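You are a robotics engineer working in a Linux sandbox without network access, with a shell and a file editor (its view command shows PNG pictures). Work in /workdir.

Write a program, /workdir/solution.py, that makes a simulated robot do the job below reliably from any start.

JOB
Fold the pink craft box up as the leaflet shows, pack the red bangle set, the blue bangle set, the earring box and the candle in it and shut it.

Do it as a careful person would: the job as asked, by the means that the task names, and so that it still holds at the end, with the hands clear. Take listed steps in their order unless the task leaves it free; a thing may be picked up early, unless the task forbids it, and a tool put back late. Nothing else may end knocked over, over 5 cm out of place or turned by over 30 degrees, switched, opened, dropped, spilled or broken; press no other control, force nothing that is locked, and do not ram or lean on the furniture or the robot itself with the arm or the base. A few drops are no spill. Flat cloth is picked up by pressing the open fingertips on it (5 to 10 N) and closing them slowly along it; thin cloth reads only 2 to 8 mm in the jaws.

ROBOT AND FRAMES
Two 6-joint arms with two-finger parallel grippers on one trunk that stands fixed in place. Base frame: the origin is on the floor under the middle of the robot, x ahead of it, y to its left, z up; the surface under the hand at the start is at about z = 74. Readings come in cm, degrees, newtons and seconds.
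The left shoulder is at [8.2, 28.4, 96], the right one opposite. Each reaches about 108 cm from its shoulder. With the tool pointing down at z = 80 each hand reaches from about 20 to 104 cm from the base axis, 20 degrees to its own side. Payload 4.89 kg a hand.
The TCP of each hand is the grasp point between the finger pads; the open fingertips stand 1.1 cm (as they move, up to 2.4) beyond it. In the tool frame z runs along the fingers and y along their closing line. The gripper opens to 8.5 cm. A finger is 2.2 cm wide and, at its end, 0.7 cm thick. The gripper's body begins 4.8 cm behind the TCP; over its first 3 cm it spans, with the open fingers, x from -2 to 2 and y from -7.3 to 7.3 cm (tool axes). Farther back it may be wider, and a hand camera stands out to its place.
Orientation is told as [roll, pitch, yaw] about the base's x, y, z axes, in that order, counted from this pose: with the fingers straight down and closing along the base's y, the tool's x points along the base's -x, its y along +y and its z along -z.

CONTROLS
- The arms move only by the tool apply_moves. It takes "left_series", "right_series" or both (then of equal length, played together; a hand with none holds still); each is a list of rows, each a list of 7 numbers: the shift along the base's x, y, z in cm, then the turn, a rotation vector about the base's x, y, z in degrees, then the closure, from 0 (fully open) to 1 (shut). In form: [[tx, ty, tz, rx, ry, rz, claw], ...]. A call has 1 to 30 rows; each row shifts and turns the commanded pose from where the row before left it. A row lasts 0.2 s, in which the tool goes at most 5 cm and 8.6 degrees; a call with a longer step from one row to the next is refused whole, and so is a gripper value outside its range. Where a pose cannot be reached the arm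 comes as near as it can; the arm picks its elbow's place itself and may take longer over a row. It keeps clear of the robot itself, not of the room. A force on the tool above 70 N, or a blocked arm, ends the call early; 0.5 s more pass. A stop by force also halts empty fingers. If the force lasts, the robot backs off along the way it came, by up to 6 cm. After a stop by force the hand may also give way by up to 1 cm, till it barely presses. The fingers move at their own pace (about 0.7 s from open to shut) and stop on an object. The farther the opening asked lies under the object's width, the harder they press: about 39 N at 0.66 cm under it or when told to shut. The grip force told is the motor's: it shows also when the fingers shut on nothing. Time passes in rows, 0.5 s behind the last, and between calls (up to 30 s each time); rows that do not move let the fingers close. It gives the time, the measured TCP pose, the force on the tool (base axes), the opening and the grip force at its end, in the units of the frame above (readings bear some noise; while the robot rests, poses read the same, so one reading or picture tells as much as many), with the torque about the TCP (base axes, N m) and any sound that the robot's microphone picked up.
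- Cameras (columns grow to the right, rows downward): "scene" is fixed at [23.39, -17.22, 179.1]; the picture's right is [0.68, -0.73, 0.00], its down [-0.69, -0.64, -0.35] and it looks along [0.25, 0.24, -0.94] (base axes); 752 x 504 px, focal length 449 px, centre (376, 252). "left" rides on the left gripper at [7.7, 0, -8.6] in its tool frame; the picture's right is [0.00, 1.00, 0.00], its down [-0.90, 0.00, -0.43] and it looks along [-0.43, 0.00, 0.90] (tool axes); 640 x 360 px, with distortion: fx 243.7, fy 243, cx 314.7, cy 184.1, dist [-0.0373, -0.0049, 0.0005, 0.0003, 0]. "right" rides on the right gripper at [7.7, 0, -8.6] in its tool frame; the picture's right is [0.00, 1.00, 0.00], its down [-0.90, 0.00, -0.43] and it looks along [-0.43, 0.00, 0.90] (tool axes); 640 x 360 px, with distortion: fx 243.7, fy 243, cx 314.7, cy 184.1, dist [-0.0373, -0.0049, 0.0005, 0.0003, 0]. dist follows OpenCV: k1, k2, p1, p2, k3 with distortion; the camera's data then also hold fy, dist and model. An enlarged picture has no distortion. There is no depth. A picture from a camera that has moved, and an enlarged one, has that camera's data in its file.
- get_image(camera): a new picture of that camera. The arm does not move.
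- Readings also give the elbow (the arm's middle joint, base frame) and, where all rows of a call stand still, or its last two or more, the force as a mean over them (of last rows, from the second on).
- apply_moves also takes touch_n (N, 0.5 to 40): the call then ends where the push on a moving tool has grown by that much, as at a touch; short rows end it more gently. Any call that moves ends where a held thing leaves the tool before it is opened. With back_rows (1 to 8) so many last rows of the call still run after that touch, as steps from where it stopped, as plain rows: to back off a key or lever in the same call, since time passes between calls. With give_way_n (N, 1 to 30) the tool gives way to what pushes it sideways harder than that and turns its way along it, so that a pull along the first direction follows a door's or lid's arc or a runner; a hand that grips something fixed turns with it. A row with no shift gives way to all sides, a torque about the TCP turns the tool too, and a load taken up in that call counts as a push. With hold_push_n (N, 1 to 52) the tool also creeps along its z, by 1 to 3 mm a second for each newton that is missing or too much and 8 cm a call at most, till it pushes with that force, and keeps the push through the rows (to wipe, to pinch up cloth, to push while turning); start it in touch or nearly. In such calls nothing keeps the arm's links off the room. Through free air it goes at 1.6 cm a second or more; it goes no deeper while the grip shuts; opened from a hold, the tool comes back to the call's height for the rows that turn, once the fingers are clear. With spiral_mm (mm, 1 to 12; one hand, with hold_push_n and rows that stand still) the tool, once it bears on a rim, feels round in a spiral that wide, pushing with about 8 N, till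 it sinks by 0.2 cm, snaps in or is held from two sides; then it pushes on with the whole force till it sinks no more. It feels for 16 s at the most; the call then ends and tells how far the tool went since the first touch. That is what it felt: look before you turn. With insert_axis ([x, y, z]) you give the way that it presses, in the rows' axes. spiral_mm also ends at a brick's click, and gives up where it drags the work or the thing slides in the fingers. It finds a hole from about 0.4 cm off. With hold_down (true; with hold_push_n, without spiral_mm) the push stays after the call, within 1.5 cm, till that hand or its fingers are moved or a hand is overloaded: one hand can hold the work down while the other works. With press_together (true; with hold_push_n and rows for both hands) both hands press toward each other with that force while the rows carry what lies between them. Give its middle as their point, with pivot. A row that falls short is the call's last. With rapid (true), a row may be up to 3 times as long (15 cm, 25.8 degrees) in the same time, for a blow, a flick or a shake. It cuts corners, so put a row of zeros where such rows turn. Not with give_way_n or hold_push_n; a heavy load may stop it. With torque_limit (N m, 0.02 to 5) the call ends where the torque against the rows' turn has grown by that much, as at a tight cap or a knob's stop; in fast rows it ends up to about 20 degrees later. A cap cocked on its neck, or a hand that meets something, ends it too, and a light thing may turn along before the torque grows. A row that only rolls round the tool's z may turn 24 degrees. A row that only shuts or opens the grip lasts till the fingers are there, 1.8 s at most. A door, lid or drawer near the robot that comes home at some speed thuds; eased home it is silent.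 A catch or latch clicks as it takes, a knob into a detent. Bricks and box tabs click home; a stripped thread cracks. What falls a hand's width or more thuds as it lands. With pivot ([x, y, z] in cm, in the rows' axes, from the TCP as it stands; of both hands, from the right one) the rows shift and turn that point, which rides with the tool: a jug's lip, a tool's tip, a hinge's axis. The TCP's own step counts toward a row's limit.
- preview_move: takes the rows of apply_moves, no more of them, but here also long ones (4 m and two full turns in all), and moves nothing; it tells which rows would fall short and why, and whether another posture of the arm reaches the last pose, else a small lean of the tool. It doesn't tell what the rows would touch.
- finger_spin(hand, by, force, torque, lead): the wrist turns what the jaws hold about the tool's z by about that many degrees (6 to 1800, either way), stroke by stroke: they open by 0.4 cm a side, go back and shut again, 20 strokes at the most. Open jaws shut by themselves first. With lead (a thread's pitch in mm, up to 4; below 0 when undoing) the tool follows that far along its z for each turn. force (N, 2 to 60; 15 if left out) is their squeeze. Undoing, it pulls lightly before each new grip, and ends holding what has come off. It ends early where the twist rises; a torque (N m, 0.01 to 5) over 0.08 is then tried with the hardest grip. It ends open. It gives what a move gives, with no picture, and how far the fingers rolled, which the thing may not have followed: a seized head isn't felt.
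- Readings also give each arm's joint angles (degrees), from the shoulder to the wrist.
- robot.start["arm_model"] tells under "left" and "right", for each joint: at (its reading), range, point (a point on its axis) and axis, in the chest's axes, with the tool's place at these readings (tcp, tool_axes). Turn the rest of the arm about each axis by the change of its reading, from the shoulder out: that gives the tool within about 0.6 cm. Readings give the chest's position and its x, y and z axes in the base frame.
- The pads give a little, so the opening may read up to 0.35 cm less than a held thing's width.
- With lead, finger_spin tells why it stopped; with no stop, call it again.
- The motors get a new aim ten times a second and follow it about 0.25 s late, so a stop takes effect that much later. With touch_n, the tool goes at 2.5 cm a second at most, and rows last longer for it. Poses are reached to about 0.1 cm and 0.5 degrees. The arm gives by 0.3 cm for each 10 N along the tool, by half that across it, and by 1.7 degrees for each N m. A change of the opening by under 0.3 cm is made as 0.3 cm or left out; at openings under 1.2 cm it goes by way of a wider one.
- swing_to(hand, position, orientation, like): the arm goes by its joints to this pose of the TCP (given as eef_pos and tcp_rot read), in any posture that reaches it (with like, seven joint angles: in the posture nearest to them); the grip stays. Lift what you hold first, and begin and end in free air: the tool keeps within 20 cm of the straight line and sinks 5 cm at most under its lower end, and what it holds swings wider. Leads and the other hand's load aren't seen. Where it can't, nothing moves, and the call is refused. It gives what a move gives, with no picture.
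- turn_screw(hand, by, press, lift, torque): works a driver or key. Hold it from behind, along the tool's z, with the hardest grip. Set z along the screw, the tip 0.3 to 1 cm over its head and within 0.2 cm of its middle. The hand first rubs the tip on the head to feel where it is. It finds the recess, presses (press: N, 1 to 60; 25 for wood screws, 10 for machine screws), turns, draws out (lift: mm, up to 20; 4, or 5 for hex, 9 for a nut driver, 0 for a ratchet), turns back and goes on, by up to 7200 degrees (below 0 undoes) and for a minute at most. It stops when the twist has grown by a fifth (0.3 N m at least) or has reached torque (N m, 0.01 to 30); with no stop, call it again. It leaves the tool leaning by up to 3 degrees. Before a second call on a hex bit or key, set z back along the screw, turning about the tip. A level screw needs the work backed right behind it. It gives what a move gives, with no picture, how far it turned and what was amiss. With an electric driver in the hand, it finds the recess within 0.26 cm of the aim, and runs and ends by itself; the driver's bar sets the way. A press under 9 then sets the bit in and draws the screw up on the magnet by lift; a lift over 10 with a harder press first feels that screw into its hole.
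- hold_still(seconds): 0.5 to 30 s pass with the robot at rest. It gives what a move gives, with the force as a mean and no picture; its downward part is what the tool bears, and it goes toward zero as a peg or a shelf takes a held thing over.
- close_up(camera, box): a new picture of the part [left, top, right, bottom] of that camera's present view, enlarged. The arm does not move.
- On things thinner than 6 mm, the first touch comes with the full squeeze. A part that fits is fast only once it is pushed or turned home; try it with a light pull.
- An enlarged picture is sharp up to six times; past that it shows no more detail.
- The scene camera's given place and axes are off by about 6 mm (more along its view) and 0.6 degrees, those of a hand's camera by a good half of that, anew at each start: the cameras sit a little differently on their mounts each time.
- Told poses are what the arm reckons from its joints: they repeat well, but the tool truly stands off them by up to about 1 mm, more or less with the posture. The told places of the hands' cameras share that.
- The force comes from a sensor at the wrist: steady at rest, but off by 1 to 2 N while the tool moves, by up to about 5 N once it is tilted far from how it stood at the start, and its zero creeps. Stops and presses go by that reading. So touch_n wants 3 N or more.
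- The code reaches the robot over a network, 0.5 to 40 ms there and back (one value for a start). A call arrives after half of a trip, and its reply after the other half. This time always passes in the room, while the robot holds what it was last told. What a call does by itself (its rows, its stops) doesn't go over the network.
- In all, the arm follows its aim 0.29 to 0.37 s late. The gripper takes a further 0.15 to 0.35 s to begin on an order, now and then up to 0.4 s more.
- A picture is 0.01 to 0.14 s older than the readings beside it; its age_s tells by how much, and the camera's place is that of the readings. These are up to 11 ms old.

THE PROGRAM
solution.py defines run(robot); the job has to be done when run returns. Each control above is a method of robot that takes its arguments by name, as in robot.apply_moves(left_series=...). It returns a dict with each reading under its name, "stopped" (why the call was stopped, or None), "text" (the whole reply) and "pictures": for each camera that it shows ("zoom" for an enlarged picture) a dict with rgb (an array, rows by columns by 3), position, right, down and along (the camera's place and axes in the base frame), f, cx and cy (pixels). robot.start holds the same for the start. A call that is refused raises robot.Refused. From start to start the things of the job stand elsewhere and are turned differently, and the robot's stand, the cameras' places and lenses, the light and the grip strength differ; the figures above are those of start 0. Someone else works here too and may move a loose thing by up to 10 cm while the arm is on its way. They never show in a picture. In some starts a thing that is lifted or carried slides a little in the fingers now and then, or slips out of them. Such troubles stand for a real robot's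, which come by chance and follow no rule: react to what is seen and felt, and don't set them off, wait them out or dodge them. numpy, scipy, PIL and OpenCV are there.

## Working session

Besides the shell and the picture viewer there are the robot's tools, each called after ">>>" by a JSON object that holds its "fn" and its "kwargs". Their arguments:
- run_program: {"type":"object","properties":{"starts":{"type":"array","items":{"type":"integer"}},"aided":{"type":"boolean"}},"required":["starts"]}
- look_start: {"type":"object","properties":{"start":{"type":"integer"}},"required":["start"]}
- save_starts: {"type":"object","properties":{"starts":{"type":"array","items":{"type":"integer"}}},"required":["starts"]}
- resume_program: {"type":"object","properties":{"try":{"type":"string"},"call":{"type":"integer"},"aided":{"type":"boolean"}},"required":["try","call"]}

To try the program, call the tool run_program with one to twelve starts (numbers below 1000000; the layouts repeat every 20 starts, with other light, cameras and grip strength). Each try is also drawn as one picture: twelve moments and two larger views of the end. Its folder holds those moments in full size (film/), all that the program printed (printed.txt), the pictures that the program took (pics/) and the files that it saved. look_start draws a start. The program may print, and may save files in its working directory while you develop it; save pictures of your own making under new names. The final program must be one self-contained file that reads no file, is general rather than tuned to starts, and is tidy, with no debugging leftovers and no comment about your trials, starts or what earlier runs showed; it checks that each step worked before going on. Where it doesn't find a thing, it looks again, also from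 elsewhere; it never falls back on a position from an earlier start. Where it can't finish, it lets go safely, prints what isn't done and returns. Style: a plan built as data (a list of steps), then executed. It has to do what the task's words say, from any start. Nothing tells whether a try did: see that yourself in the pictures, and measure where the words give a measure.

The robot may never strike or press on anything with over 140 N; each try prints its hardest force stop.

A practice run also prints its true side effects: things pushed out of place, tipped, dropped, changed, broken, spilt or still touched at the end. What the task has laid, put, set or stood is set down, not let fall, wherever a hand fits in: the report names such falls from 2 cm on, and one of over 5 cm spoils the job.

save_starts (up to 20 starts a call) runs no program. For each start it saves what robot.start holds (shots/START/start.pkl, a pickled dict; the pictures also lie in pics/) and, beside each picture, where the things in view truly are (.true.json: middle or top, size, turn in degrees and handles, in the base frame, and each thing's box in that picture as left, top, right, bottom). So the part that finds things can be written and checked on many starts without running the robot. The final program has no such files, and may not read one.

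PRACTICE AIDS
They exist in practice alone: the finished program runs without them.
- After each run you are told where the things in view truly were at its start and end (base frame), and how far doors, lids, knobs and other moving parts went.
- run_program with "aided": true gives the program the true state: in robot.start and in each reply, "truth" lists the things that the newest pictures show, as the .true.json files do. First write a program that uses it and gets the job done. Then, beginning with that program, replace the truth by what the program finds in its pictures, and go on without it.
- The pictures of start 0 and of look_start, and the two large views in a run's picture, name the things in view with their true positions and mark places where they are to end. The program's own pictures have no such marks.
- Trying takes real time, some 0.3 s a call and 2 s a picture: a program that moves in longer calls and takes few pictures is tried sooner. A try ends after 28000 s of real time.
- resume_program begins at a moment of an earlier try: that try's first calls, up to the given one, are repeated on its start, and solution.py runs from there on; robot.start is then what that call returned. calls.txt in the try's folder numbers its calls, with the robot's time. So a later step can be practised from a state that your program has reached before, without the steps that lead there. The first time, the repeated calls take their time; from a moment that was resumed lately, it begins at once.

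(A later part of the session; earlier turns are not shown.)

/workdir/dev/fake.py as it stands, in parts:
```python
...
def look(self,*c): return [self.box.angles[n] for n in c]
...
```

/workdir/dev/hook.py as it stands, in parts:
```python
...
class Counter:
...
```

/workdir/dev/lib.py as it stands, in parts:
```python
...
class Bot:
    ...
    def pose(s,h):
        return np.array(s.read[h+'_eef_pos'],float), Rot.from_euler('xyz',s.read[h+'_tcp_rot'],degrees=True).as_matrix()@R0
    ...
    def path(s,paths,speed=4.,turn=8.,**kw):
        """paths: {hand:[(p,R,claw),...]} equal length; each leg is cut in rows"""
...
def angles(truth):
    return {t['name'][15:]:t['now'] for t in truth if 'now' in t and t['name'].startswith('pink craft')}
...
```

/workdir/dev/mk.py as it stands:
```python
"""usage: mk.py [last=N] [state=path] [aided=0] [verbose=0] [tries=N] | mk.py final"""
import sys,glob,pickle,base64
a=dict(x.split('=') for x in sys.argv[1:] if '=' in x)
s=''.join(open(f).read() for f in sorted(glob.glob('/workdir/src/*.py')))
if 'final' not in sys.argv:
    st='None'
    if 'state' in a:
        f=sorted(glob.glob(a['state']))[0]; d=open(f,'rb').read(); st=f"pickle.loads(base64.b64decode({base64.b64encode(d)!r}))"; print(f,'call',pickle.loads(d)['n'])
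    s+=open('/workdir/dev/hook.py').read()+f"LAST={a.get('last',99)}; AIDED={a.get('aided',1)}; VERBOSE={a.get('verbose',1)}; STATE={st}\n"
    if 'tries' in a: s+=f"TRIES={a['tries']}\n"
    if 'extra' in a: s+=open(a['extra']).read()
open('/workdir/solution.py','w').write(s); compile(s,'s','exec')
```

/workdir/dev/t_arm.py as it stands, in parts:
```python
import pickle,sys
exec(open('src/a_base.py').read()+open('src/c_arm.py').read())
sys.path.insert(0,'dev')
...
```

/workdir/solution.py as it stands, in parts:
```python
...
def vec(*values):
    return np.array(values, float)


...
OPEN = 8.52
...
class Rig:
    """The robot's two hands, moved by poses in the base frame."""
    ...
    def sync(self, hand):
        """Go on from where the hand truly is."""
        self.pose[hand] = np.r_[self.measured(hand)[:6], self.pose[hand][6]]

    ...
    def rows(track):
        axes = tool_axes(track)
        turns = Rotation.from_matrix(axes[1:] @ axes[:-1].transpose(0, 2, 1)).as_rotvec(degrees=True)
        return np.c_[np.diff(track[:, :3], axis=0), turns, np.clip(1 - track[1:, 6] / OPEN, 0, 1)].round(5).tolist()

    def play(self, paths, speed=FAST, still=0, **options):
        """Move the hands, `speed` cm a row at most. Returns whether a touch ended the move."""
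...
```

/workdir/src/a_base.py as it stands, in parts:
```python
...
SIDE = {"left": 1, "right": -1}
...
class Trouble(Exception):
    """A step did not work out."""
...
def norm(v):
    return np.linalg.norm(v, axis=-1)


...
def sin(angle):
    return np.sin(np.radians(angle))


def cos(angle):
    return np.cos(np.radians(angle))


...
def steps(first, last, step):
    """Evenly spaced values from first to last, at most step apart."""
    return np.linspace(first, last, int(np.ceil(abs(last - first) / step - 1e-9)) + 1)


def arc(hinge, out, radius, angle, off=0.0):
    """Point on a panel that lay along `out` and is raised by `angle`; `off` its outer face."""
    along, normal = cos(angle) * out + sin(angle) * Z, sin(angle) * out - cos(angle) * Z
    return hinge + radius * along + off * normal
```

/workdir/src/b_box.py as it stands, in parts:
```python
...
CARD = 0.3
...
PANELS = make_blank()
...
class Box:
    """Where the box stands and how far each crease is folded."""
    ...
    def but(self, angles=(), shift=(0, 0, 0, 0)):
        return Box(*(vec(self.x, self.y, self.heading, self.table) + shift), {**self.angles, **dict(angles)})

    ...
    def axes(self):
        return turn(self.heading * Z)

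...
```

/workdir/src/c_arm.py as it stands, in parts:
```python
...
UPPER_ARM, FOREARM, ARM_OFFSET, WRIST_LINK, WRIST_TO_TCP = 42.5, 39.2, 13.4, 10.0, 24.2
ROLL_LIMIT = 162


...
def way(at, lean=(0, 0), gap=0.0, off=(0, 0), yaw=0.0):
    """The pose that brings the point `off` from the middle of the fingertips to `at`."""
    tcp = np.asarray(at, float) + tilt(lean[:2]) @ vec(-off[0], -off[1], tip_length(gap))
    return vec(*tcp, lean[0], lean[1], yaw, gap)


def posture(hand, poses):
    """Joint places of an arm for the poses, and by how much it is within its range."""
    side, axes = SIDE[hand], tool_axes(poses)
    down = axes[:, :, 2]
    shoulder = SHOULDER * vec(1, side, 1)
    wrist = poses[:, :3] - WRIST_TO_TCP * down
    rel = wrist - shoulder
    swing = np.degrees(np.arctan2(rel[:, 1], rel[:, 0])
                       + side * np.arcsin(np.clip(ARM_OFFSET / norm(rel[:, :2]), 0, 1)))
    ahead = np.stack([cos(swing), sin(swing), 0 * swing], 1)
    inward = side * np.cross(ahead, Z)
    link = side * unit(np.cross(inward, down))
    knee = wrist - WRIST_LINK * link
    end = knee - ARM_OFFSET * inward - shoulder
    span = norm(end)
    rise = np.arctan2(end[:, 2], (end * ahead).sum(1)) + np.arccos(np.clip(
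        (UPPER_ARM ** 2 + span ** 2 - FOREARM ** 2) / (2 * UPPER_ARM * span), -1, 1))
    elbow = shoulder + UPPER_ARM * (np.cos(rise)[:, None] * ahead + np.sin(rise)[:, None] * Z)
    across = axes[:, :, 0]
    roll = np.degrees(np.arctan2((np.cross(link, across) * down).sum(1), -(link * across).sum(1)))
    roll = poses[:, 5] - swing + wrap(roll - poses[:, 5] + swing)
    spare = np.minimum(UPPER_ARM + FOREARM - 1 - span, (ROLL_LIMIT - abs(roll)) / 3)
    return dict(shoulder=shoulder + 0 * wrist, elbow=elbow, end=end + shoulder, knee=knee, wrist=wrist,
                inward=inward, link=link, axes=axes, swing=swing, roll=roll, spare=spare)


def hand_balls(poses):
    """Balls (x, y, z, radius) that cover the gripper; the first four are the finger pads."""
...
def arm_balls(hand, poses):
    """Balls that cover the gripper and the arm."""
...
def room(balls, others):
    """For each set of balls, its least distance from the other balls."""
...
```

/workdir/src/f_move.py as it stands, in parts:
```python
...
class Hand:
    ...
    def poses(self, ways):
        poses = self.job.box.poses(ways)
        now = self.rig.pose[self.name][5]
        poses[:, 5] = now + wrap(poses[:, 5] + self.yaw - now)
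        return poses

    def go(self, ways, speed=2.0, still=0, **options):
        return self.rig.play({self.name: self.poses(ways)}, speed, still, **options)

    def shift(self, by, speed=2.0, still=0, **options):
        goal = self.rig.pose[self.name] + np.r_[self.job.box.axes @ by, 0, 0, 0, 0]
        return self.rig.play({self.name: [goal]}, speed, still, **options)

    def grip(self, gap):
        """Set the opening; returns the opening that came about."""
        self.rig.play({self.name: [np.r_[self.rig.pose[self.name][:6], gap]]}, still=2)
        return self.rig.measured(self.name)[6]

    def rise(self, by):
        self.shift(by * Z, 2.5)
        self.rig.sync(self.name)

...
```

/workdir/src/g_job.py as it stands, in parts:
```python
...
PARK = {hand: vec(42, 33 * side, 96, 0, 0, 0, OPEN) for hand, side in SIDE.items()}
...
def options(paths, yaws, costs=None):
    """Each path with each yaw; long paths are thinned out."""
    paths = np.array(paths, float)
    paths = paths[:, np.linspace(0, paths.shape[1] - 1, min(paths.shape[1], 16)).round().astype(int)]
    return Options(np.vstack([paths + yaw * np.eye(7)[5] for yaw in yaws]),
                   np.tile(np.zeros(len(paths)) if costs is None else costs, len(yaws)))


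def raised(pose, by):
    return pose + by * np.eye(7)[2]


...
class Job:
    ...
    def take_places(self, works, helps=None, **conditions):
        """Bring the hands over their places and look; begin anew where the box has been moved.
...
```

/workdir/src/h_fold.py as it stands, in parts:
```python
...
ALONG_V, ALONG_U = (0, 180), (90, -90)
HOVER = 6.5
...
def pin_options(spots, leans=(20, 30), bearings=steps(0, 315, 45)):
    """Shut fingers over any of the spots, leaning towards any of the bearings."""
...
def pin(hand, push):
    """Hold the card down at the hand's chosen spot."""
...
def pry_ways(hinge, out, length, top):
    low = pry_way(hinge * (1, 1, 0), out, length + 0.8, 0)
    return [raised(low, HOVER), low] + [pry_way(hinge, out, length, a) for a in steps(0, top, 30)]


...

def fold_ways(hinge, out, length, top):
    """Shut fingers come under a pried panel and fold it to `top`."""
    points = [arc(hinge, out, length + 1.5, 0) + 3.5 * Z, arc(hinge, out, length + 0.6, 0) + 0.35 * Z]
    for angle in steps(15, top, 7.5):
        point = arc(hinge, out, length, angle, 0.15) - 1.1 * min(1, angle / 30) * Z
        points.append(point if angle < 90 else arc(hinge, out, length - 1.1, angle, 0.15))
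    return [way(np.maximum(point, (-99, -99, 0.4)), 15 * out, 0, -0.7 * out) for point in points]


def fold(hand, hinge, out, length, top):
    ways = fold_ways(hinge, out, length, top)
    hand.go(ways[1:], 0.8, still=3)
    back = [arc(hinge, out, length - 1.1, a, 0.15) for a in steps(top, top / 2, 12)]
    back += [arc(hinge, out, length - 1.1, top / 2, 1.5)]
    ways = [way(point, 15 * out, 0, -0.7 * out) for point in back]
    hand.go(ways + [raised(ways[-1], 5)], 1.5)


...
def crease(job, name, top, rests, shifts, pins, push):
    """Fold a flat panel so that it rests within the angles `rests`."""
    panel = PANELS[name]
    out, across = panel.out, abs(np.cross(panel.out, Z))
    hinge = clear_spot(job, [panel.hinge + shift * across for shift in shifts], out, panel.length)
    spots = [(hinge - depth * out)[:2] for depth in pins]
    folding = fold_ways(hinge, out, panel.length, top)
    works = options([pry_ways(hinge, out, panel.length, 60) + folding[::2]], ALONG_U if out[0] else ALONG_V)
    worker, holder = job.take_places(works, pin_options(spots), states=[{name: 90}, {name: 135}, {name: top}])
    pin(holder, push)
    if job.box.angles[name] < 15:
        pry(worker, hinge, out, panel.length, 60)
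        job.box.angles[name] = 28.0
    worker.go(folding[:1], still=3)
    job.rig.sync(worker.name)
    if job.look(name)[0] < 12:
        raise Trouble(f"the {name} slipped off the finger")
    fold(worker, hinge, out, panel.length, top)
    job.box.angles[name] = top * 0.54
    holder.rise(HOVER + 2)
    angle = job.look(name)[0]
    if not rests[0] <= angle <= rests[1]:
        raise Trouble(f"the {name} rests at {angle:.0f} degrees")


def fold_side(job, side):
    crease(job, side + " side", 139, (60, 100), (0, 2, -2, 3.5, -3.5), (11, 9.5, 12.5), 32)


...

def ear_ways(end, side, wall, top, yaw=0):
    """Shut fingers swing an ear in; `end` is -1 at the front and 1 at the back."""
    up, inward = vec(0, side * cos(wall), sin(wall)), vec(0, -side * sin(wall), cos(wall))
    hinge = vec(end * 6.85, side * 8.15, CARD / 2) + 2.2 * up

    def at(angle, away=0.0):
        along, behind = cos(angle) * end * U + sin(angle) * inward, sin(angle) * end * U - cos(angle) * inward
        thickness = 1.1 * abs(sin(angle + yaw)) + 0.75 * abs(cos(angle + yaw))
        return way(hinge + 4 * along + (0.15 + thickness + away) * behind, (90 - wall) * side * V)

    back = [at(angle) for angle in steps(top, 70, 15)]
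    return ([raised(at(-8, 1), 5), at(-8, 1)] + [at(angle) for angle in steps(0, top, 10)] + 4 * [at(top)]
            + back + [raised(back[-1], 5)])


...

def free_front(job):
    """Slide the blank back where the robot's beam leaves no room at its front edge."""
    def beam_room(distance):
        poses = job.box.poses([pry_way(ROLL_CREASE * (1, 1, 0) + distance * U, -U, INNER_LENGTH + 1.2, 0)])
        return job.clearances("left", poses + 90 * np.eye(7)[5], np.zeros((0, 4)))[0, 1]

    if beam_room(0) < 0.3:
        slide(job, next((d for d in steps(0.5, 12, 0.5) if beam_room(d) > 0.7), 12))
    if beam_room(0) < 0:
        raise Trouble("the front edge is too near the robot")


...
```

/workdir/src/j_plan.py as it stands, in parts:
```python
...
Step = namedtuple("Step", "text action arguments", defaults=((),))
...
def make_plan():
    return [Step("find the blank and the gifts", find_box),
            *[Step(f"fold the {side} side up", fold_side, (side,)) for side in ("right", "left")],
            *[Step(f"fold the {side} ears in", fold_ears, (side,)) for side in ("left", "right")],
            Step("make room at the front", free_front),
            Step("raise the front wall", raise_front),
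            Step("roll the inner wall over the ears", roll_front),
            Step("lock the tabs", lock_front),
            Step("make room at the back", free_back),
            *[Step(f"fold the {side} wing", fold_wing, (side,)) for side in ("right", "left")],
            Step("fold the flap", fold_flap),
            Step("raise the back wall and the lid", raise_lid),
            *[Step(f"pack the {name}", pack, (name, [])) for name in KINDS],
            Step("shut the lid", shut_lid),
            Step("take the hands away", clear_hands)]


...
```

```bash
cd /workdir && cat > /tmp/l.py <<'EOF'
import json,glob,numpy as np
for i in range(20):
    T=[]
    for f in glob.glob(f'shots/{i}/pics/*.true.json'):
        d=json.load(open(f)); T+=d if isinstance(d,list) else d['things']
    b=[t for t in T if t['name']=='pink craft box'][0]; h=b['yaw']+90; c=np.array(b['centre'][:2]); R=np.array([[np.cos(np.radians(h)),-np.sin(np.radians(h))],[np.sin(np.radians(h)),np.cos(np.radians(h))]])
    L={json.dumps({k:t[k] for k in t if k in('name','centre','top','yaw','size')}) for t in T if 'leaf' in t['name']}
    out=[]
    for l in L:
        l=json.loads(l); p=np.array((l.get('centre') or l.get('top'))[:2]); out.append((p.tolist(),l.get('yaw'),((p-c)@R).round(1).tolist()))
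    print(i,c,h,'front x',round((c+R@[-16.7,0])[0],1),'corner x',round(min((c+R@[-12.65,s*12])[0] for s in(1,-1)),1),out)
print(L)
EOF
python /tmp/l.py
```

```text
0 [41.4  5.4] 18.0 front x 25.5 corner x 25.7 []
1 [52.  -4.5] 38.0 front x 38.8 corner x 34.6 [([84.8, 28.2], -45.0, [46.0, 5.6])]
2 [47.1 -2.3] -38.0 front x 33.9 corner x 29.7 []
3 [38.8  6.6] -15.0 front x 22.7 corner x 23.5 []
4 [50.6 -0.8] 45.0 front x 38.8 corner x 33.2 [([84.2, 28.7], -45.0, [44.6, -2.9])]
5 [49.8 -9. ] 3.0 front x 33.1 corner x 36.5 []
6 [42.7  1.1] 32.0 front x 28.5 corner x 25.6 []
7 [38.2 10.7] -2.0 front x 21.5 corner x 25.1 [([79.9, 10.0], -90.0, [41.7, 0.8])]
8 [50.9 10.3] 4.0 front x 34.2 corner x 37.4 []
9 [45.6 -1.5] 17.0 front x 29.6 corner x 30.0 []
10 [37. -4.] 21.0 front x 21.4 corner x 20.9 []
11 [45.1 -3.6] 28.0 front x 30.4 corner x 28.3 []
12 [42.3 -1.2] 7.0 front x 25.7 corner x 28.3 [([84.9, 0.0], -90.0, [42.4, -4.0])]
13 [45.  -3.9] -16.0 front x 28.9 corner x 29.5 []
14 [44.6  8.8] -39.0 front x 31.6 corner x 27.2 []
15 [49.8  5.3] 2.0 front x 33.1 corner x 36.7 []
16 [45.7  5.5] -30.0 front x 31.2 corner x 28.7 []
17 [37.4 -8.1] -20.0 front x 21.7 corner x 21.4 []
18 [37.6  5.6] -31.0 front x 23.3 corner x 20.6 []
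19 [56.6 -2.5] 25.0 front x 41.5 corner x 40.1 [([84.8, 28.2], -45.0, [38.5, 15.9])]
{'{"name": "craft box leaflet", "centre": [84.8, 28.2, 87.3], "size": [42.0, 19.3, 26.5], "yaw": -45.0}'}
```

View /workdir/runs/031_start17/film.png

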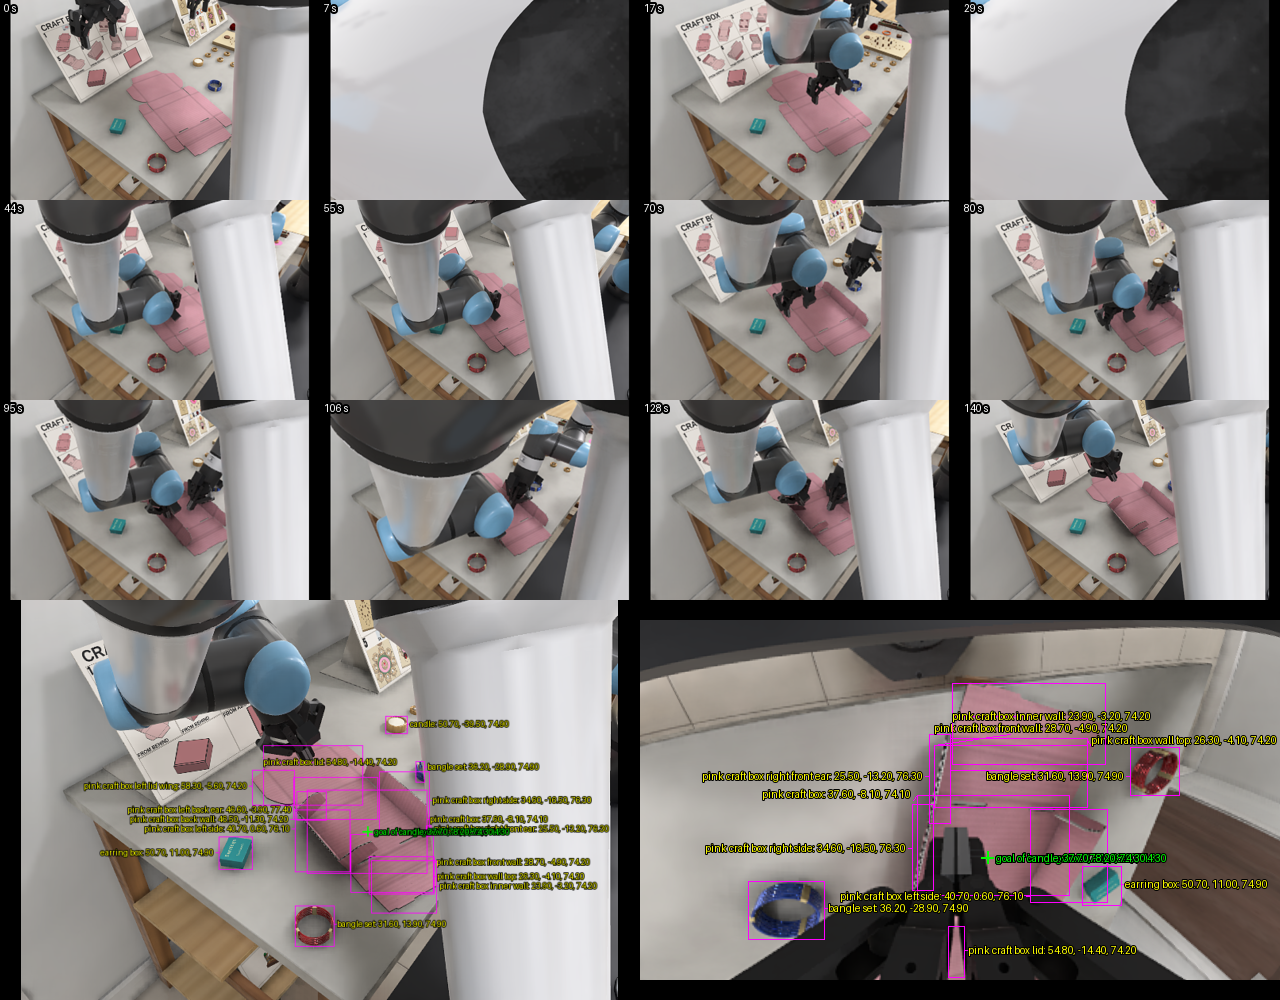

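```bash
cd /workdir && cat > dev/x2.py <<'EOF'
def run(robot):
    import pickle
    rig=Rig(robot); rng=np.random.default_rng(0); out=[]
    rig.play({'left':[vec(50,55,100,0,0,0,OPEN)],'right':[vec(42,-10,90,0,0,0,OPEN)]},still=2); rig.sync('right')
    for i in range(900):
        a=rng.uniform(0,360); l=rng.uniform(0,30)
        p=vec(rng.uniform(17,34),rng.uniform(-30,22),rng.uniform(76,92),l*cos(a),l*sin(a),rng.uniform(-125,125),rng.choice([0,6,OPEN]))
        q=p.copy(); q[0]=42
        r=robot.preview_move(right_series=rig.rows(np.array([rig.pose['right'],q,p])))
        out.append((p,r['text']))
    pickle.dump(out,open('prev.pkl','wb')); print(out[0][1][:300])
EOF
cat src/*.py dev/x2.py > solution.py
```

```text
(no output)
```

>>> {"fn": "run_program", "kwargs": {"starts": [17]}}

```text
start 17: the program ran to its end; ended at 23 s after 901 calls; force stops 0; side effects: none; picture: runs/032_start17/film.png
truly, at the start (base frame, cm): pink craft box middle [37.4, -8.1, 74.1], turned -110.0 degrees; bangle set middle [31.6, 13.9, 74.9], turned -52.0 degrees; pink craft box inside top [37.6, -8.2, 74.3], turned -110.0 degrees; bangle set middle [36.2, -28.9, 74.9], turned 6.0 degrees; earring box middle [50.7, 11.0, 74.9], turned -63.0 degrees; candle middle [50.7, -39.5, 74.9], turned -81.0 degrees; pearl coil middle [50.6, -48.4, 74.5], turned 170.0 degrees; pearl coil middle [44.0, -48.4, 74.5], turned 40.0 degrees; pink craft box right lid wing middle [51.7, -23.3, 74.1], turned to 0.0 degrees (shut 90.0, open 0.0); pearl coil middle [50.6, -55.0, 74.5], turned -80.0 degrees; pearl coil middle [37.4, -48.4, 74.5], turned 110.0 degrees; pearl coil middle [44.0, -55.0, 74.5], turned -150.0 degrees; pink craft box right back ear middle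 [42.7, -21.1, 74.1], turned to 0.0 degrees (shut 90.0, open 0.0); pink craft box left back ear middle [49.8, -1.5, 74.1], turned to 0.0 degrees (shut 90.0, open 0.0); pearl coil middle [37.4, -55.0, 74.5], turned 5.0 degrees; pink craft box lid flap middle [62.6, -17.2, 74.1], turned to 0.0 degrees (shut 90.0, open 0.0)
truly, at the end (base frame, cm): pink craft box middle [37.4, -8.1, 74.1], turned -110.0 degrees; bangle set middle [31.6, 13.9, 74.9], turned -52.0 degrees; pink craft box inside top [37.6, -8.2, 74.3], turned -110.0 degrees; bangle set middle [36.2, -28.9, 74.9], turned 6.0 degrees; earring box middle [50.7, 11.0, 74.9], turned -63.0 degrees; candle middle [50.7, -39.5, 74.9], turned -81.0 degrees; pink craft box back wall middle [46.3, -11.3, 74.1], turned to -0.0 degrees (shut 90.0, open 0.0); pink craft box right back ear middle [42.7, -21.1, 74.1], turned to 0.0 degrees (shut 90.0, open 0.0); pink craft box right side middle [33.9, -17.9, 74.1], turned to 0.0 degrees (shut 90.0, open 0.0); pink craft box left back ear middle [49.8, -1.5, 74.1], turned to 0.0 degrees (shut 90.0, open 0.0); pink craft box left side middle [41.0, 1.7, 74.1], turned to 0.0 degrees (shut 90.0, open 0.0); pink craft box lid middle [54.7, -14.3, 74.1], turned to 0.0 degrees (shut 90.0, open 0.0); pink craft box front wall middle [28.6, -4.9, 74.1], turned to -0.0 degrees (shut 90.0, open 0.0); pink craft box right lid wing middle [51.7, -23.3, 74.1], turned to 0.0 degrees (shut 90.0, open 0.0); pink craft box left lid wing middle [58.1, -5.6, 74.1], turned to 0.0 degrees (shut 90.0, open 0.0); pink craft box wall top middle [26.1, -4.0, 74.1], turned to -0.0 degrees (shut 90.0, open 0.0)
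truly, parts that move: pink craft box right lid wing turns from 90 (shut) to 0 (open) degrees: 0 at the start, 0 to 0 on the way, 0 at the end; pink craft box right back ear turns from 90 (shut) to 0 (open) degrees: 0 at the start, 0 to 0 on the way, 0 at the end; pink craft box left back ear turns from 90 (shut) to 0 (open) degrees: 0 at the start, 0 to 0 on the way, 0 at the end; pink craft box lid flap turns from 90 (shut) to 0 (open) degrees: 0 at the start, 0 to 0 on the way, 0 at the end; pink craft box back wall turns from 90 (shut) to 0 (open) degrees: -0 at the start, -0 to -0 on the way, -0 at the end; pink craft box right side turns from 90 (shut) to 0 (open) degrees: 0 at the start, 0 to 0 on the way, 0 at the end; pink craft box left side turns from 90 (shut) to 0 (open) degrees: 0 at the start, 0 to 0 on the way, 0 at the end; pink craft box lid turns from 90 (shut) to 0 (open) degrees: 0 at the start, 0 to 0 on the way, 0 at the end
right hand would fall short: row 2 (row 2: the arm would meet the robot's body; short by 7.6 cm and 0.0 degrees; no clear posture reaches the last pose from here; it does with the tool turned by [-16.0, -25.0, -4.0] degrees about the base axes)
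```

```bash
cd /workdir && cat > /tmp/p.py <<'EOF'
import pickle,glob,collections
exec(''.join(open(f).read() for f in sorted(glob.glob('src/*.py'))))
np.set_printoptions(precision=1,suppress=True,linewidth=200)
D=pickle.load(open('runs/032_start17/prev.pkl','rb'))
print(collections.Counter(re.sub(r'[-\d.]+','N',t)[:110] for p,t in D).most_common(8))
P=np.array([p for p,t in D]); bad=np.array(['row 2:' in t and 'body' in t for p,t in D]); other=np.array(['row 1:' in t or ('short' in t and 'body' not in t) for p,t in D])
sh=np.array([float((re.findall(r'short by ([\d.]+) cm',t) or [0])[0]) for p,t in D])
k=~other; P,bad,sh=P[k],bad[k],sh[k]; print(len(P),bad.sum())
B=arm_balls('right',P); ps=posture('right',P)
H=B[:,:19+6]
from scipy.optimize import differential_evolution as de
def f(x,det=False):
    b=B[:,:19+9]
    beam=np.hypot(np.maximum(b[...,0]-x[0],0),np.maximum(b[...,2]-x[1],0))-b[...,3]
    ch=np.sqrt(np.maximum(b[...,0]-x[2],0)**2+np.maximum(b[...,2]-x[3],0)**2+np.maximum(abs(b[...,1])-x[4],0)**2)-b[...,3]
    own=norm(ps['end']-ps['shoulder'])-x[5]
    m=np.stack([beam.min(1),ch.min(1),own],1)
    if det: return m
    m=m.min(1)
    return np.log1p(np.exp(np.where(bad,m,-m)*1.5)).sum()
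r=de(f,[(12,22),(76,90),(5,22),(85,130),(5,45),(0,30)],seed=0,maxiter=60,tol=1e-3); print(r.x,r.fun)
m=f(r.x,True); w=np.flatnonzero((m.min(1)<0)!=bad); print(len(w))
for i in w[np.argsort(-abs(m.min(1)[w]))][:25]: print(P[i],bad[i],sh[i],m[i],B[i,:,0].argmin())
EOF
python /tmp/p.py
```

```text
[('every row is in reach', 742), ("right hand would fall short: row N (row N: the arm would meet the robot's body; short by N cm and N degrees; n", 98), ('right hand would fall short: row N (row N: the arm would meet the other arm; short by N cm and N degrees; no c', 37), ("right hand would fall short: row N (row N: the arm would meet the robot's body; short by N cm and N degrees; a", 16), ('right hand would fall short: row N (row N: joint N at its end (N is at the shoulder); short by N cm and N degr', 7)]
856 114
[16.7 79.7  7.1 85.  44.2 15.8] 80.78521420434777
26
[ 17.6 -23.1  89.3  20.  -20.7  46.7   0. ] True 2.5 [7.1 9.3 4.7] 38
[ 18.8 -29.2  91.4   0.3   1.1  21.9   0. ] True 3.0 [ 9.4 11.6  4.1] 38
[ 20.4 -28.2  91.8 -17.7  -7.8  79.3   6. ] True 6.8 [ 9.2 10.1  3.7] 38
[ 23.1 -29.5  87.1   6.3  -7.9  90.6   8.5] True 1.0 [ 6.9 10.7  2.1] 38
[ 17.7 -29.1  89.   -5.3  -6.1 103.2   6. ] True 7.6 [6.9 6.9 1.9] 38
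[ 21.5 -29.4  83.7  20.  -19.9 -79.3   0. ] True 1.8 [ 3.7 11.8  1.6] 38
[  21.7    6.9   79.1  -15.9    0.8 -112.4    0. ] True 0.8 [ 1.5  6.8 22.9] 51
[ 19.6 -12.8  80.7   3.6   6.5  70.6   0. ] True 1.8 [1.5 7.2 9.1] 39
[ 21.  -26.9  86.6 -15.6 -18.4  74.    6. ] True 14.5 [4.6 8.  1. ] 38
[19.3  4.2 79.4  2.1 -3.3 70.2  0. ] True 2.7 [ 0.9  6.5 20. ] 51
[ 22.8 -14.2  84.7 -12.6 -12.5  28.1   6. ] False 0.0 [ 5.4  6.4 -0.9] 39
[20.1  3.7 77.7  8.  -0.1 72.9  0. ] True 1.8 [ 0.8  7.8 21.9] 51
[ 20.3 -29.   83.6   3.4   8.8  61.    6. ] False 0.0 [ 1.9  7.9 -0.6] 39
[  18.5  -12.    80.5    1.2    9.8 -120.7    0. ] True 3.1 [ 0.4  6.1 10.2] 51
[ 30.7 -28.8  82.   -4.9  -1.1  -6.7   0. ] False 0.0 [ 9.4 13.  -0.3] 38
[ 26.9 -19.5  91.5 -17.9 -16.5 -50.9   6. ] False 0.0 [11.5 15.6 -0.3] 39
[ 19.6  13.4  79.7  11.  -15.2  38.4   8.5] True 0.4 [ 0.3  5.9 25.3] 51
[ 26.9 -18.2  81.4 -14.1  -2.5 -43.4   6. ] False 0.0 [ 5.8  9.6 -0.3] 39
[ 18.1  -3.7  81.5  -0.7   9.3 -83.5   6. ] False 0.0 [-0.3  4.6 17.8] 51
[  19.5   13.7   80.6   16.3   -2.8 -119.8    6. ] False 0.0 [-0.2  7.9 31.8] 51
[  22.8   -0.6   78.1   -2.    26.6 -111.9    6. ] True 0.5 [ 0.2  8.8 28.6] 51
[17.5 16.  80.6 -9.  -1.5  0.2  6. ] False 0.0 [-0.1  0.9 31.2] 51
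[20.3  5.2 76.9 -9.5 25.  18.1  0. ] False 0.0 [-0.1  1.1 31.9] 51
[18.3  3.9 80.4 10.9  0.7 50.7  8.5] True 2.4 [ 0.1  5.9 22.8] 51
[ 18.1 -27.8  84.8   7.6   2.4 -79.    0. ] True 1.2 [2.7 8.2 0.1] 39
```

```bash
cd /workdir && cat >> /tmp/p.py <<'EOF'
print('----')
k=m[:,0]>2; P,bad,sh,B=P[k],bad[k],sh[k],B[k]; ps=posture('right',P); print(len(P),bad.sum())
def g(x,det=False):
    b=B[:,15:19+10+3]
    ch=np.sqrt(np.maximum(b[...,0]-x[0],0)**2+np.maximum(b[...,2]-x[1],0)**2+np.maximum(abs(b[...,1])-x[2],0)**2)-b[...,3]
    m=np.stack([ch.min(1),norm(b[...,:3]-x[3:6]).min(1)-x[6]],1)
    if det: return m,ch.argmin(1)+15
    m=m.min(1); return np.log1p(np.exp(np.where(bad,m,-m)*1.5)).sum()
r=de(g,[(0,22),(85,130),(5,55),(0,20),(-50,-20),(85,115),(0,20)],seed=0,maxiter=150,tol=1e-3); print(r.x,r.fun)
m,a=g(r.x,True); w=np.flatnonzero((m.min(1)<0)!=bad); print(len(w))
for i in w[np.argsort(-abs(m.min(1)[w]))][:10]: print(P[i],bad[i],sh[i],m[i],a[i])
p=vec(23.6,-15.8,82.7,-6.2,-17,-20,0)[None]; B=arm_balls('right',p); print(g(r.x,True),posture('right',p))
EOF
python /tmp/p.py | sed -n '/----/,$p'
```

```text
----
741 49
[  0.   85.   17.8   3.  -45.4  94.6  18.7] 14.737721901081377
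7
[ 23.1 -29.5  87.1   6.3  -7.9  90.6   8.5] True 1.0 [26.8  1.6] 18
[ 21.5 -29.4  83.7  20.  -19.9 -79.3   0. ] True 1.8 [24.   0.9] 16
[  28.8  -28.4   91.1  -15.9  -14.9 -124.8    0. ] False 0.0 [26.4 -0.7] 24
[ 27.2 -29.2  82.8   6.5 -19.7  13.    0. ] False 0.0 [24.2 -0.6] 16
[ 26.9 -19.5  91.5 -17.9 -16.5 -50.9   6. ] False 0.0 [21.4 -0.2] 16
[ 18.1 -27.8  84.8   7.6   2.4 -79.    0. ] True 1.2 [17.2  0.1] 16
[ 30.7 -28.8  82.   -4.9  -1.1  -6.7   0. ] False 0.0 [21.9 -0. ] 16
(array([[13.5, -1.6]]), array([16])) {'shoulder': array([[  6., -42.,  96.]]), 'elbow': array([[ -3. , -45. , 137.4]]), 'end': array([[ 16. , -38.7, 103.7]]), 'knee': array([[ 11.7, -26. , 103.7]]), 'wrist': array([[ 21. , -22.9, 105.7]]), 'inward': array([[-0.3,  0.9, -0. ]]), 'link': array([[0.9, 0.3, 0.2]]), 'axes': array([[[-0.9,  0.3,  0.1],
        [ 0.3,  0.9,  0.3],
        [-0. ,  0.3, -1. ]]]), 'swing': array([18.4]), 'roll': array([-39.9]), 'spare': array([40.7])}
```

```bash
cd /workdir && python - <<'EOF'
s=open('src/c_arm.py').read()
s=s.replace('''ROLL_LIMIT = 162
''','''SHOULDER_BASE, BASE_RADIUS = vec(3, 45.4, 94.6), 19.2
ROLL_LIMIT = 162
''')
s=s.replace('''    spare = np.minimum(UPPER_ARM + FOREARM - 1 - span, (ROLL_LIMIT - abs(roll)) / 3)
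''','''    base = SHOULDER_BASE * vec(1, side, 1)
    spare = np.min([UPPER_ARM + FOREARM - 1 - span, (ROLL_LIMIT - abs(roll)) / 3,
                    norm(end + shoulder - 2 * inward - base) - BASE_RADIUS, norm(knee - 3 * link - base) - BASE_RADIUS], 0)
''')
open('src/c_arm.py','w').write(s)
s=open('src/h_fold.py').read()
s=s.replace('crease(job, side + " side", 139, (60, 100)','crease(job, side + " side", 145, (66, 100)')
a=s.index('def ear_ways'); b=s.index('def free_front')
s=s[:a]+'''def ear_ways(end, side, wall, top, lean):
    """Shut fingers swing an ear in; `end` is -1 at the front and 1 at the back."""
    up, inward = vec(0, side * cos(wall), sin(wall)), vec(0, -side * sin(wall), cos(wall))
    hinge = vec(end * 6.85, side * 8.15, CARD / 2) + 2.2 * up

    def at(angle, away=0.0):
        along, behind = cos(angle) * end * U + sin(angle) * inward, sin(angle) * end * U - cos(angle) * inward
        thickness = 1.1 * abs(sin(angle)) + 0.75 * abs(cos(angle))
        return way(hinge + 4 * along + (0.15 + thickness + away) * behind, lean * side * V)

    beside = at(-8, 1 + 2.5 * sin(90 - wall - lean))
    back = [at(angle) for angle in steps(top, 70, 15)]
    return ([raised(beside, 5), beside] + [at(angle) for angle in steps(0, top, 10)] + 4 * [at(top)]
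            + back + [raised(back[-1], 5)])


def fold_ears(job, side):
    """Fold a side's ears in; that drags the side outwards, so it is pushed upright again."""
    s, wall = SIDE[side], side + " side"
    ears = {f"{side} front ear": (-1, 165), f"{side} back ear": (1, 165)}
    upright = [way((0, s * v, z), 15 * s * V) for v, z in ((12, 8), (12, 3.2), (8.85, 3.2), (11.5, 3.2), (11.5, 8))]
    leans = (90 - job.box.angles[wall]) * vec(1, 0.5, 0)
    paths = [[w for end, top in ears.values() for w in ear_ways(end, s, job.box.angles[wall], top, lean)[::4]]
             + upright[:3] for lean in leans]
    worker, holder = job.take_places(options(paths, ALONG_V, (0, 0.7, 1.4)), pin_options([(0, -s * 3), (0, -s * 4.5)]),
                                     states=[dict.fromkeys(ears, angle) for angle in (90, 130)])
    pin(holder, 34)
    for name, (end, top) in ears.items():
        if job.box.angles[name] < 76:
            ways = ear_ways(end, s, job.box.angles[wall], top, leans[worker.choice % len(leans)])
            worker.go(ways[:1], 3)
            worker.go(ways[1:], 1.5)
            job.box.angles[name] = top * 0.51
    worker.go(upright[:2], 3)
    worker.go(upright[2:], 1.0)
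    holder.rise(HOVER + 2)
    if min(job.look(*ears)) < 74 or job.box.angles[wall] < 66:
        raise Trouble(f"the {side} ears do not stand square")


def slide(job, distance):
    """Take the box by a side wall and slide it along u."""
    def on_wall(side, u, height):
        out, angle = SIDE[side] * V, job.box.angles[side + " side"]
        return way(arc(u * U + PANELS[side + " side"].hinge, out, height, angle), (90 - angle) * out, 2.6)

    paths = [[on_wall(side, 0, HOVER + 1), on_wall(side, 0, 2.5), on_wall(side, distance, 2.5)] for side in SIDE]
    hand, = job.take_places(options(paths, ALONG_V))
    hand.go(hand.path[:2])
    if hand.grip(0) < 0.12:
        raise Trouble("the side is not between the fingers")
    hand.shift(distance * U, 0.8)
    job.box = job.box.but(shift=(*job.box.axes[:2, 0] * distance, 0, 0))
    hand.grip(2.6)
    hand.go(hand.path[:1])
    job.look()


'''+s[b:]
open('src/h_fold.py','w').write(s)
s=open('src/j_plan.py').read()
l1='''            *[Step(f"fold the {side} ears in", fold_ears, (side,)) for side in ("left", "right")],
'''
l2='''            Step("make room at the front", free_front),
'''
s=s.replace(l1+l2,l2+l1)
open('src/j_plan.py','w').write(s)
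EOF
cat > dev/fk.sh <<'EOF'
cd /workdir
(python dev/fake.py q 0 1 2 3 4 5 6 7 8 9 > /tmp/f1.txt 2>&1 &) ; python dev/fake.py q 10 11 12 13 14 15 16 17 18 19 > /tmp/f2.txt 2>&1
while pgrep -f fake.py >/dev/null; do sleep 2; done
cat /tmp/f1.txt /tmp/f2.txt | grep -v ' pack ' | grep -v total | grep -v 'make room.*PARK' | cut -c1-220; cat /tmp/f1.txt /tmp/f2.txt | grep FAIL | grep pack
EOF
bash dev/fk.sh;  python dev/mk.py tries=1
```

```text
8 roll the inner wall over the ears 31s l [-17.1   0.  -10.   -0.  -90. ] r [  7.3   0.   24.    0.  180. ] cl [2.4 9.  9.  9.  1.7] ap 1.8 0.1s PARK
15 roll the inner wall over the ears 31s l [-17.1   0.  -10.   -0.  -90. ] r [  7.3   0.   24.    0.  180. ] cl [2.1 9.  9.  9.  1.7] ap 1.6 0.2s PARK
17 FAIL fold the right side up there is no room for the hands []
17 FAIL fold the right ears in the right ears do not stand square ['r [-10.2 -10.4   0.    0.    0. ] l [  0.    3.8   0.   20.  -90. ] cl [3.6 3.6 9.  5.6 3.1] ap 6.3 1.2s']
18 shut the lid 33s r [27.3  0.  15.   0.  90. ] l [ -9.9   0.  -20.    0.    0. ] cl [1.2 1.2 7.  2.9 2.9] ap 6.5 0.0s
```

```bash
cd /workdir && cat > /tmp/q.py <<'EOF'
exec(''.join(open(f).read() for f in sorted(glob.glob('src/*.py')))) if (glob:=__import__('glob')) else 0
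np.set_printoptions(precision=1,suppress=True,linewidth=200)
import pickle
b=Box(37.4,-8.1,-20,74); p=PANELS['right side']
P=b.poses(pry_ways(p.hinge,p.out,p.length,60)+fold_ways(p.hinge,p.out,p.length,145)[::2]); ps=posture('right',P); base=SHOULDER_BASE*vec(1,-1,1)
print(ps['spare']); print(norm(ps['end']-2*ps['inward']-base)); print(norm(ps['knee']-3*ps['link']-base)); print(P[:7])
D=pickle.load(open('runs/032_start17/prev.pkl','rb'))
P=np.array([p for p,t in D]); bad=np.array(['row 2:' in t and 'body' in t for p,t in D]); other=np.array(['row 1:' in t or ('short' in t and 'body' not in t) for p,t in D])
B=hand_balls(P); beam=(np.hypot(np.maximum(B[...,0]-16.5,0),np.maximum(B[...,2]-80,0))-B[...,3]).min(1)
k=~other&(beam>2); P,bad=P[k],bad[k]; ps=posture('right',P)
e=norm(ps['end']-2*ps['inward']-base); kn=norm(ps['knee']-3*ps['link']-base); w=norm(ps['wrist']-base)
for i in np.argsort(np.minimum(e,kn)):
    if 17<min(e[i],kn[i])<21.5 or bad[i] and min(e[i],kn[i])>17: print(P[i],'BAD' if bad[i] else '',vec(e[i],kn[i],w[i]))
EOF
python /tmp/q.py
```

```text
[ 9.4  7.5  8.3  9.4 11.4 -0.5  0.   0.5  1.4  2.4  3.5  4.7  5.5  6.2  6.8  7.3]
[28.6 26.7 27.5 28.6 30.6 18.7 19.2 19.7 20.6 21.6 22.7 23.9 24.7 25.4 26.  26.5]
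[30.3 28.5 29.1 30.1 31.8 23.1 23.2 23.6 24.1 24.8 25.6 26.4 27.  27.5 28.  28.3]
[[ 33.8 -18.1  82.6  -1.5  -4.2 -20.    6. ]
 [ 33.8 -18.1  76.1  -1.5  -4.2 -20.    6. ]
 [ 34.  -17.4  76.2  -1.5  -4.2 -20.    6. ]
 [ 34.2 -16.8  78.5  -1.5  -4.2 -20.    6. ]
 [ 34.8 -15.2  80.2  -1.5  -4.2 -20.    6. ]
 [ 32.1 -22.7  79.8  -5.1 -14.1 -20.    0. ]
 [ 32.7 -21.1  76.7  -5.1 -14.1 -20.    0. ]]
[ 19.4 -29.3  82.9  -4.9  16.5  65.5   0. ] BAD [17.1 21.6 29.4]
[ 26.6 -25.   78.3  -3.2   0.3  75.2   0. ] BAD [17.3 21.7 31.3]
[ 26.  -25.3  87.7 -21.5   5.9 -93.1   6. ] BAD [17.4 21.3 30.8]
[ 30.8 -27.8  80.4  -3.2  -8.3  55.8   0. ] BAD [17.4 22.7 31.5]
[ 23.8 -14.7  80.4   3.6 -24.4 -34.8   0. ] BAD [17.5 21.9 31.4]
[ 20.7 -27.4  89.2  -8.3  -2.4 118.1   8.5] BAD [17.7 23.6 28.9]
[  28.8  -28.4   91.1  -15.9  -14.9 -124.8    0. ]  [17.9 24.6 29.1]
[ 27.2 -29.2  82.8   6.5 -19.7  13.    0. ]  [18.  24.3 30.1]
[ 21.  -26.9  86.6 -15.6 -18.4  74.    6. ] BAD [18.2 25.7 21.3]
[ 24.1 -18.8  78.7  11.2 -22.5  88.1   8.5] BAD [18.2 23.1 31.6]
[ 26.9 -19.5  91.5 -17.9 -16.5 -50.9   6. ]  [18.4 22.9 31.6]
[ 21.2 -19.9  83.1  -7.5  -2.   55.7   0. ] BAD [18.6 22.  31.5]
[ 30.7 -28.8  82.   -4.9  -1.1  -6.7   0. ]  [18.6 23.3 32.4]
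[ 18.1 -27.8  84.8   7.6   2.4 -79.    0. ] BAD [18.7 24.1 29.7]
[ 17.7 -29.1  89.   -5.3  -6.1 103.2   6. ] BAD [18.8 26.4 26.1]
[ 22.8 -14.2  84.7 -12.6 -12.5  28.1   6. ]  [19.2 22.  32.6]
[ 27.5 -28.4  82.1   2.1  -0.9 110.6   8.5]  [19.5 24.1 32.5]
[ 21.5 -29.4  83.7  20.  -19.9 -79.3   0. ] BAD [19.5 25.9 29.6]
[  30.5  -27.1   77.6    6.3  -12.6 -115.9    8.5]  [19.8 24.3 33.5]
[ 21.4 -18.6  91.6 -23.7  -5.4  49.2   0. ]  [19.8 22.4 32.3]
[ 26.9 -18.2  81.4 -14.1  -2.5 -43.4   6. ]  [19.9 22.7 33.4]
[ 25.2 -23.2  80.9   3.4  -4.1 -31.5   0. ]  [20.  23.9 32.9]
[  26.5  -27.1   84.8    3.6   -9.3 -118.1    0. ]  [20.  25.  32.1]
[ 17.1 -10.   89.6  -0.9 -26.5 121.5   8.5]  [20.1 23.1 32.8]
[ 23.1 -29.5  87.1   6.3  -7.9  90.6   8.5] BAD [20.2 25.9 30.7]
[ 25.1 -25.7  81.2   4.4   1.1  23.    0. ]  [20.3 24.3 33. ]
[ 28.9 -24.4  76.8  -0.4   0.8  39.    6. ]  [20.3 23.8 34.1]
[ 29.9 -23.9  80.   -6.5   1.5  76.6   8.5]  [20.4 23.8 34. ]
[ 20.4 -28.2  91.8 -17.7  -7.8  79.3   6. ] BAD [20.4 27.4 26.4]
[ 22.7 -22.2  83.2   1.3  -1.2  74.1   8.5]  [20.6 24.2 33. ]
[ 31.1 -29.3  90.8 -13.3  -3.6 118.4   6. ]  [20.7 25.3 33.3]
[ 25.6 -21.3  91.8  -9.4 -16.3  43.9   6. ]  [20.7 25.3 32.5]
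[ 18.2 -11.9  85.  -11.6 -11.3 119.    0. ]  [20.8 22.6 33.5]
[  27.9  -12.1   85.    -9.8  -21.9 -119.6    0. ]  [20.8 23.7 34.4]
[  23.5  -21.4   82.1    1.5   -1.8 -121.7    6. ]  [20.8 24.3 33.5]
[ 26.  -29.3  89.5  -2.1  -7.5 -69.4   8.5]  [20.9 26.2 31.8]
[ 27.  -27.7  84.1  -2.3   6.1  84.4   6. ]  [20.9 24.7 33.6]
[ 30.2 -28.9  78.7   3.1   2.2  36.5   8.5]  [20.9 24.8 34.4]
[ 30.3 -19.7  78.1 -12.4  -0.3 -93.3   0. ]  [20.9 23.6 34.5]
[ 24.1 -15.5  84.3 -16.4  -4.5 -94.5   6. ]  [20.9 23.1 34. ]
[ 17.2 -25.9  89.   -3.7   6.5 -65.1   6. ]  [21.1 25.  31.6]
[ 27.2 -22.4  76.8   0.1   1.8  82.6   6. ]  [21.1 24.2 34.6]
[ 28.  -15.8  90.9 -20.3 -13.6 104.6   6. ]  [21.3 24.  34.5]
[ 27.9 -27.1  82.3   2.8   0.9 -47.3   6. ]  [21.4 25.3 34.2]
[ 18.8 -29.2  91.4   0.3   1.1  21.9   0. ] BAD [21.9 27.1 31.2]
[ 17.6 -23.1  89.3  20.  -20.7  46.7   0. ] BAD [22.9 28.5 31. ]
```

```bash
cd /workdir && python - <<'EOF'
s=open('src/c_arm.py').read()
s=s.replace("vec(3, 45.4, 94.6), 19.2","vec(3, 45.4, 94.6), 18.9")
s=s.replace('''    base = SHOULDER_BASE * vec(1, side, 1)
    spare = np.min([UPPER_ARM + FOREARM - 1 - span, (ROLL_LIMIT - abs(roll)) / 3,
                    norm(end + shoulder - 2 * inward - base) - BASE_RADIUS, norm(knee - 3 * link - base) - BASE_RADIUS], 0)
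''','''    from_base = norm(end + shoulder - 2 * inward - SHOULDER_BASE * vec(1, side, 1)) - BASE_RADIUS
    spare = np.min([UPPER_ARM + FOREARM - 1 - span, (ROLL_LIMIT - abs(roll)) / 3, from_base], 0)
''')
open('src/c_arm.py','w').write(s)
s=open('src/h_fold.py').read()
s=s.replace('def fold_ways(hinge, out, length, top):','def fold_ways(hinge, out, length, top, lean):')
s=s.replace('0.4)), 15 * out, 0, -0.7 * out) for point in points]','0.4)), lean * out, 0, -0.7 * out) for point in points]')
s=s.replace('''def fold(hand, hinge, out, length, top):
    ways = fold_ways(hinge, out, length, top)
''','''def fold(hand, hinge, out, length, top, lean):
    ways = fold_ways(hinge, out, length, top, lean)
''')
s=s.replace("ways = [way(point, 15 * out, 0, -0.7 * out) for point in back]","ways = [way(point, lean * out, 0, -0.7 * out) for point in back]")
s=s.replace('''    folding = fold_ways(hinge, out, panel.length, top)
    works = options([pry_ways(hinge, out, panel.length, 60) + folding[::2]], ALONG_U if out[0] else ALONG_V)
    worker, holder = job.take_places(works, pin_options(spots), states=[{name: 90}, {name: 135}, {name: top}])
''','''    leans = (15, 8)
    paths = [pry_ways(hinge, out, panel.length, 60) + fold_ways(hinge, out, panel.length, top, lean)[::2] for lean in leans]
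    worker, holder = job.take_places(options(paths, ALONG_U if out[0] else ALONG_V, (0, 0.5)), pin_options(spots),
                                     states=[{name: 90}, {name: 135}, {name: top}])
    lean = leans[worker.choice % len(leans)]
''')
s=s.replace("worker.go(folding[:1], still=3)","worker.go(fold_ways(hinge, out, panel.length, top, lean)[:1], still=3)")
s=s.replace("    fold(worker, hinge, out, panel.length, top)\n","    fold(worker, hinge, out, panel.length, top, lean)\n")
open('src/h_fold.py','w').write(s)
EOF
python dev/fake.py q 17 10 18 | grep -v ' pack ' | cut -c1-200;  python dev/mk.py tries=1
```

```text
17 total 453 189
10 total 457 189
18 total 444 183
```

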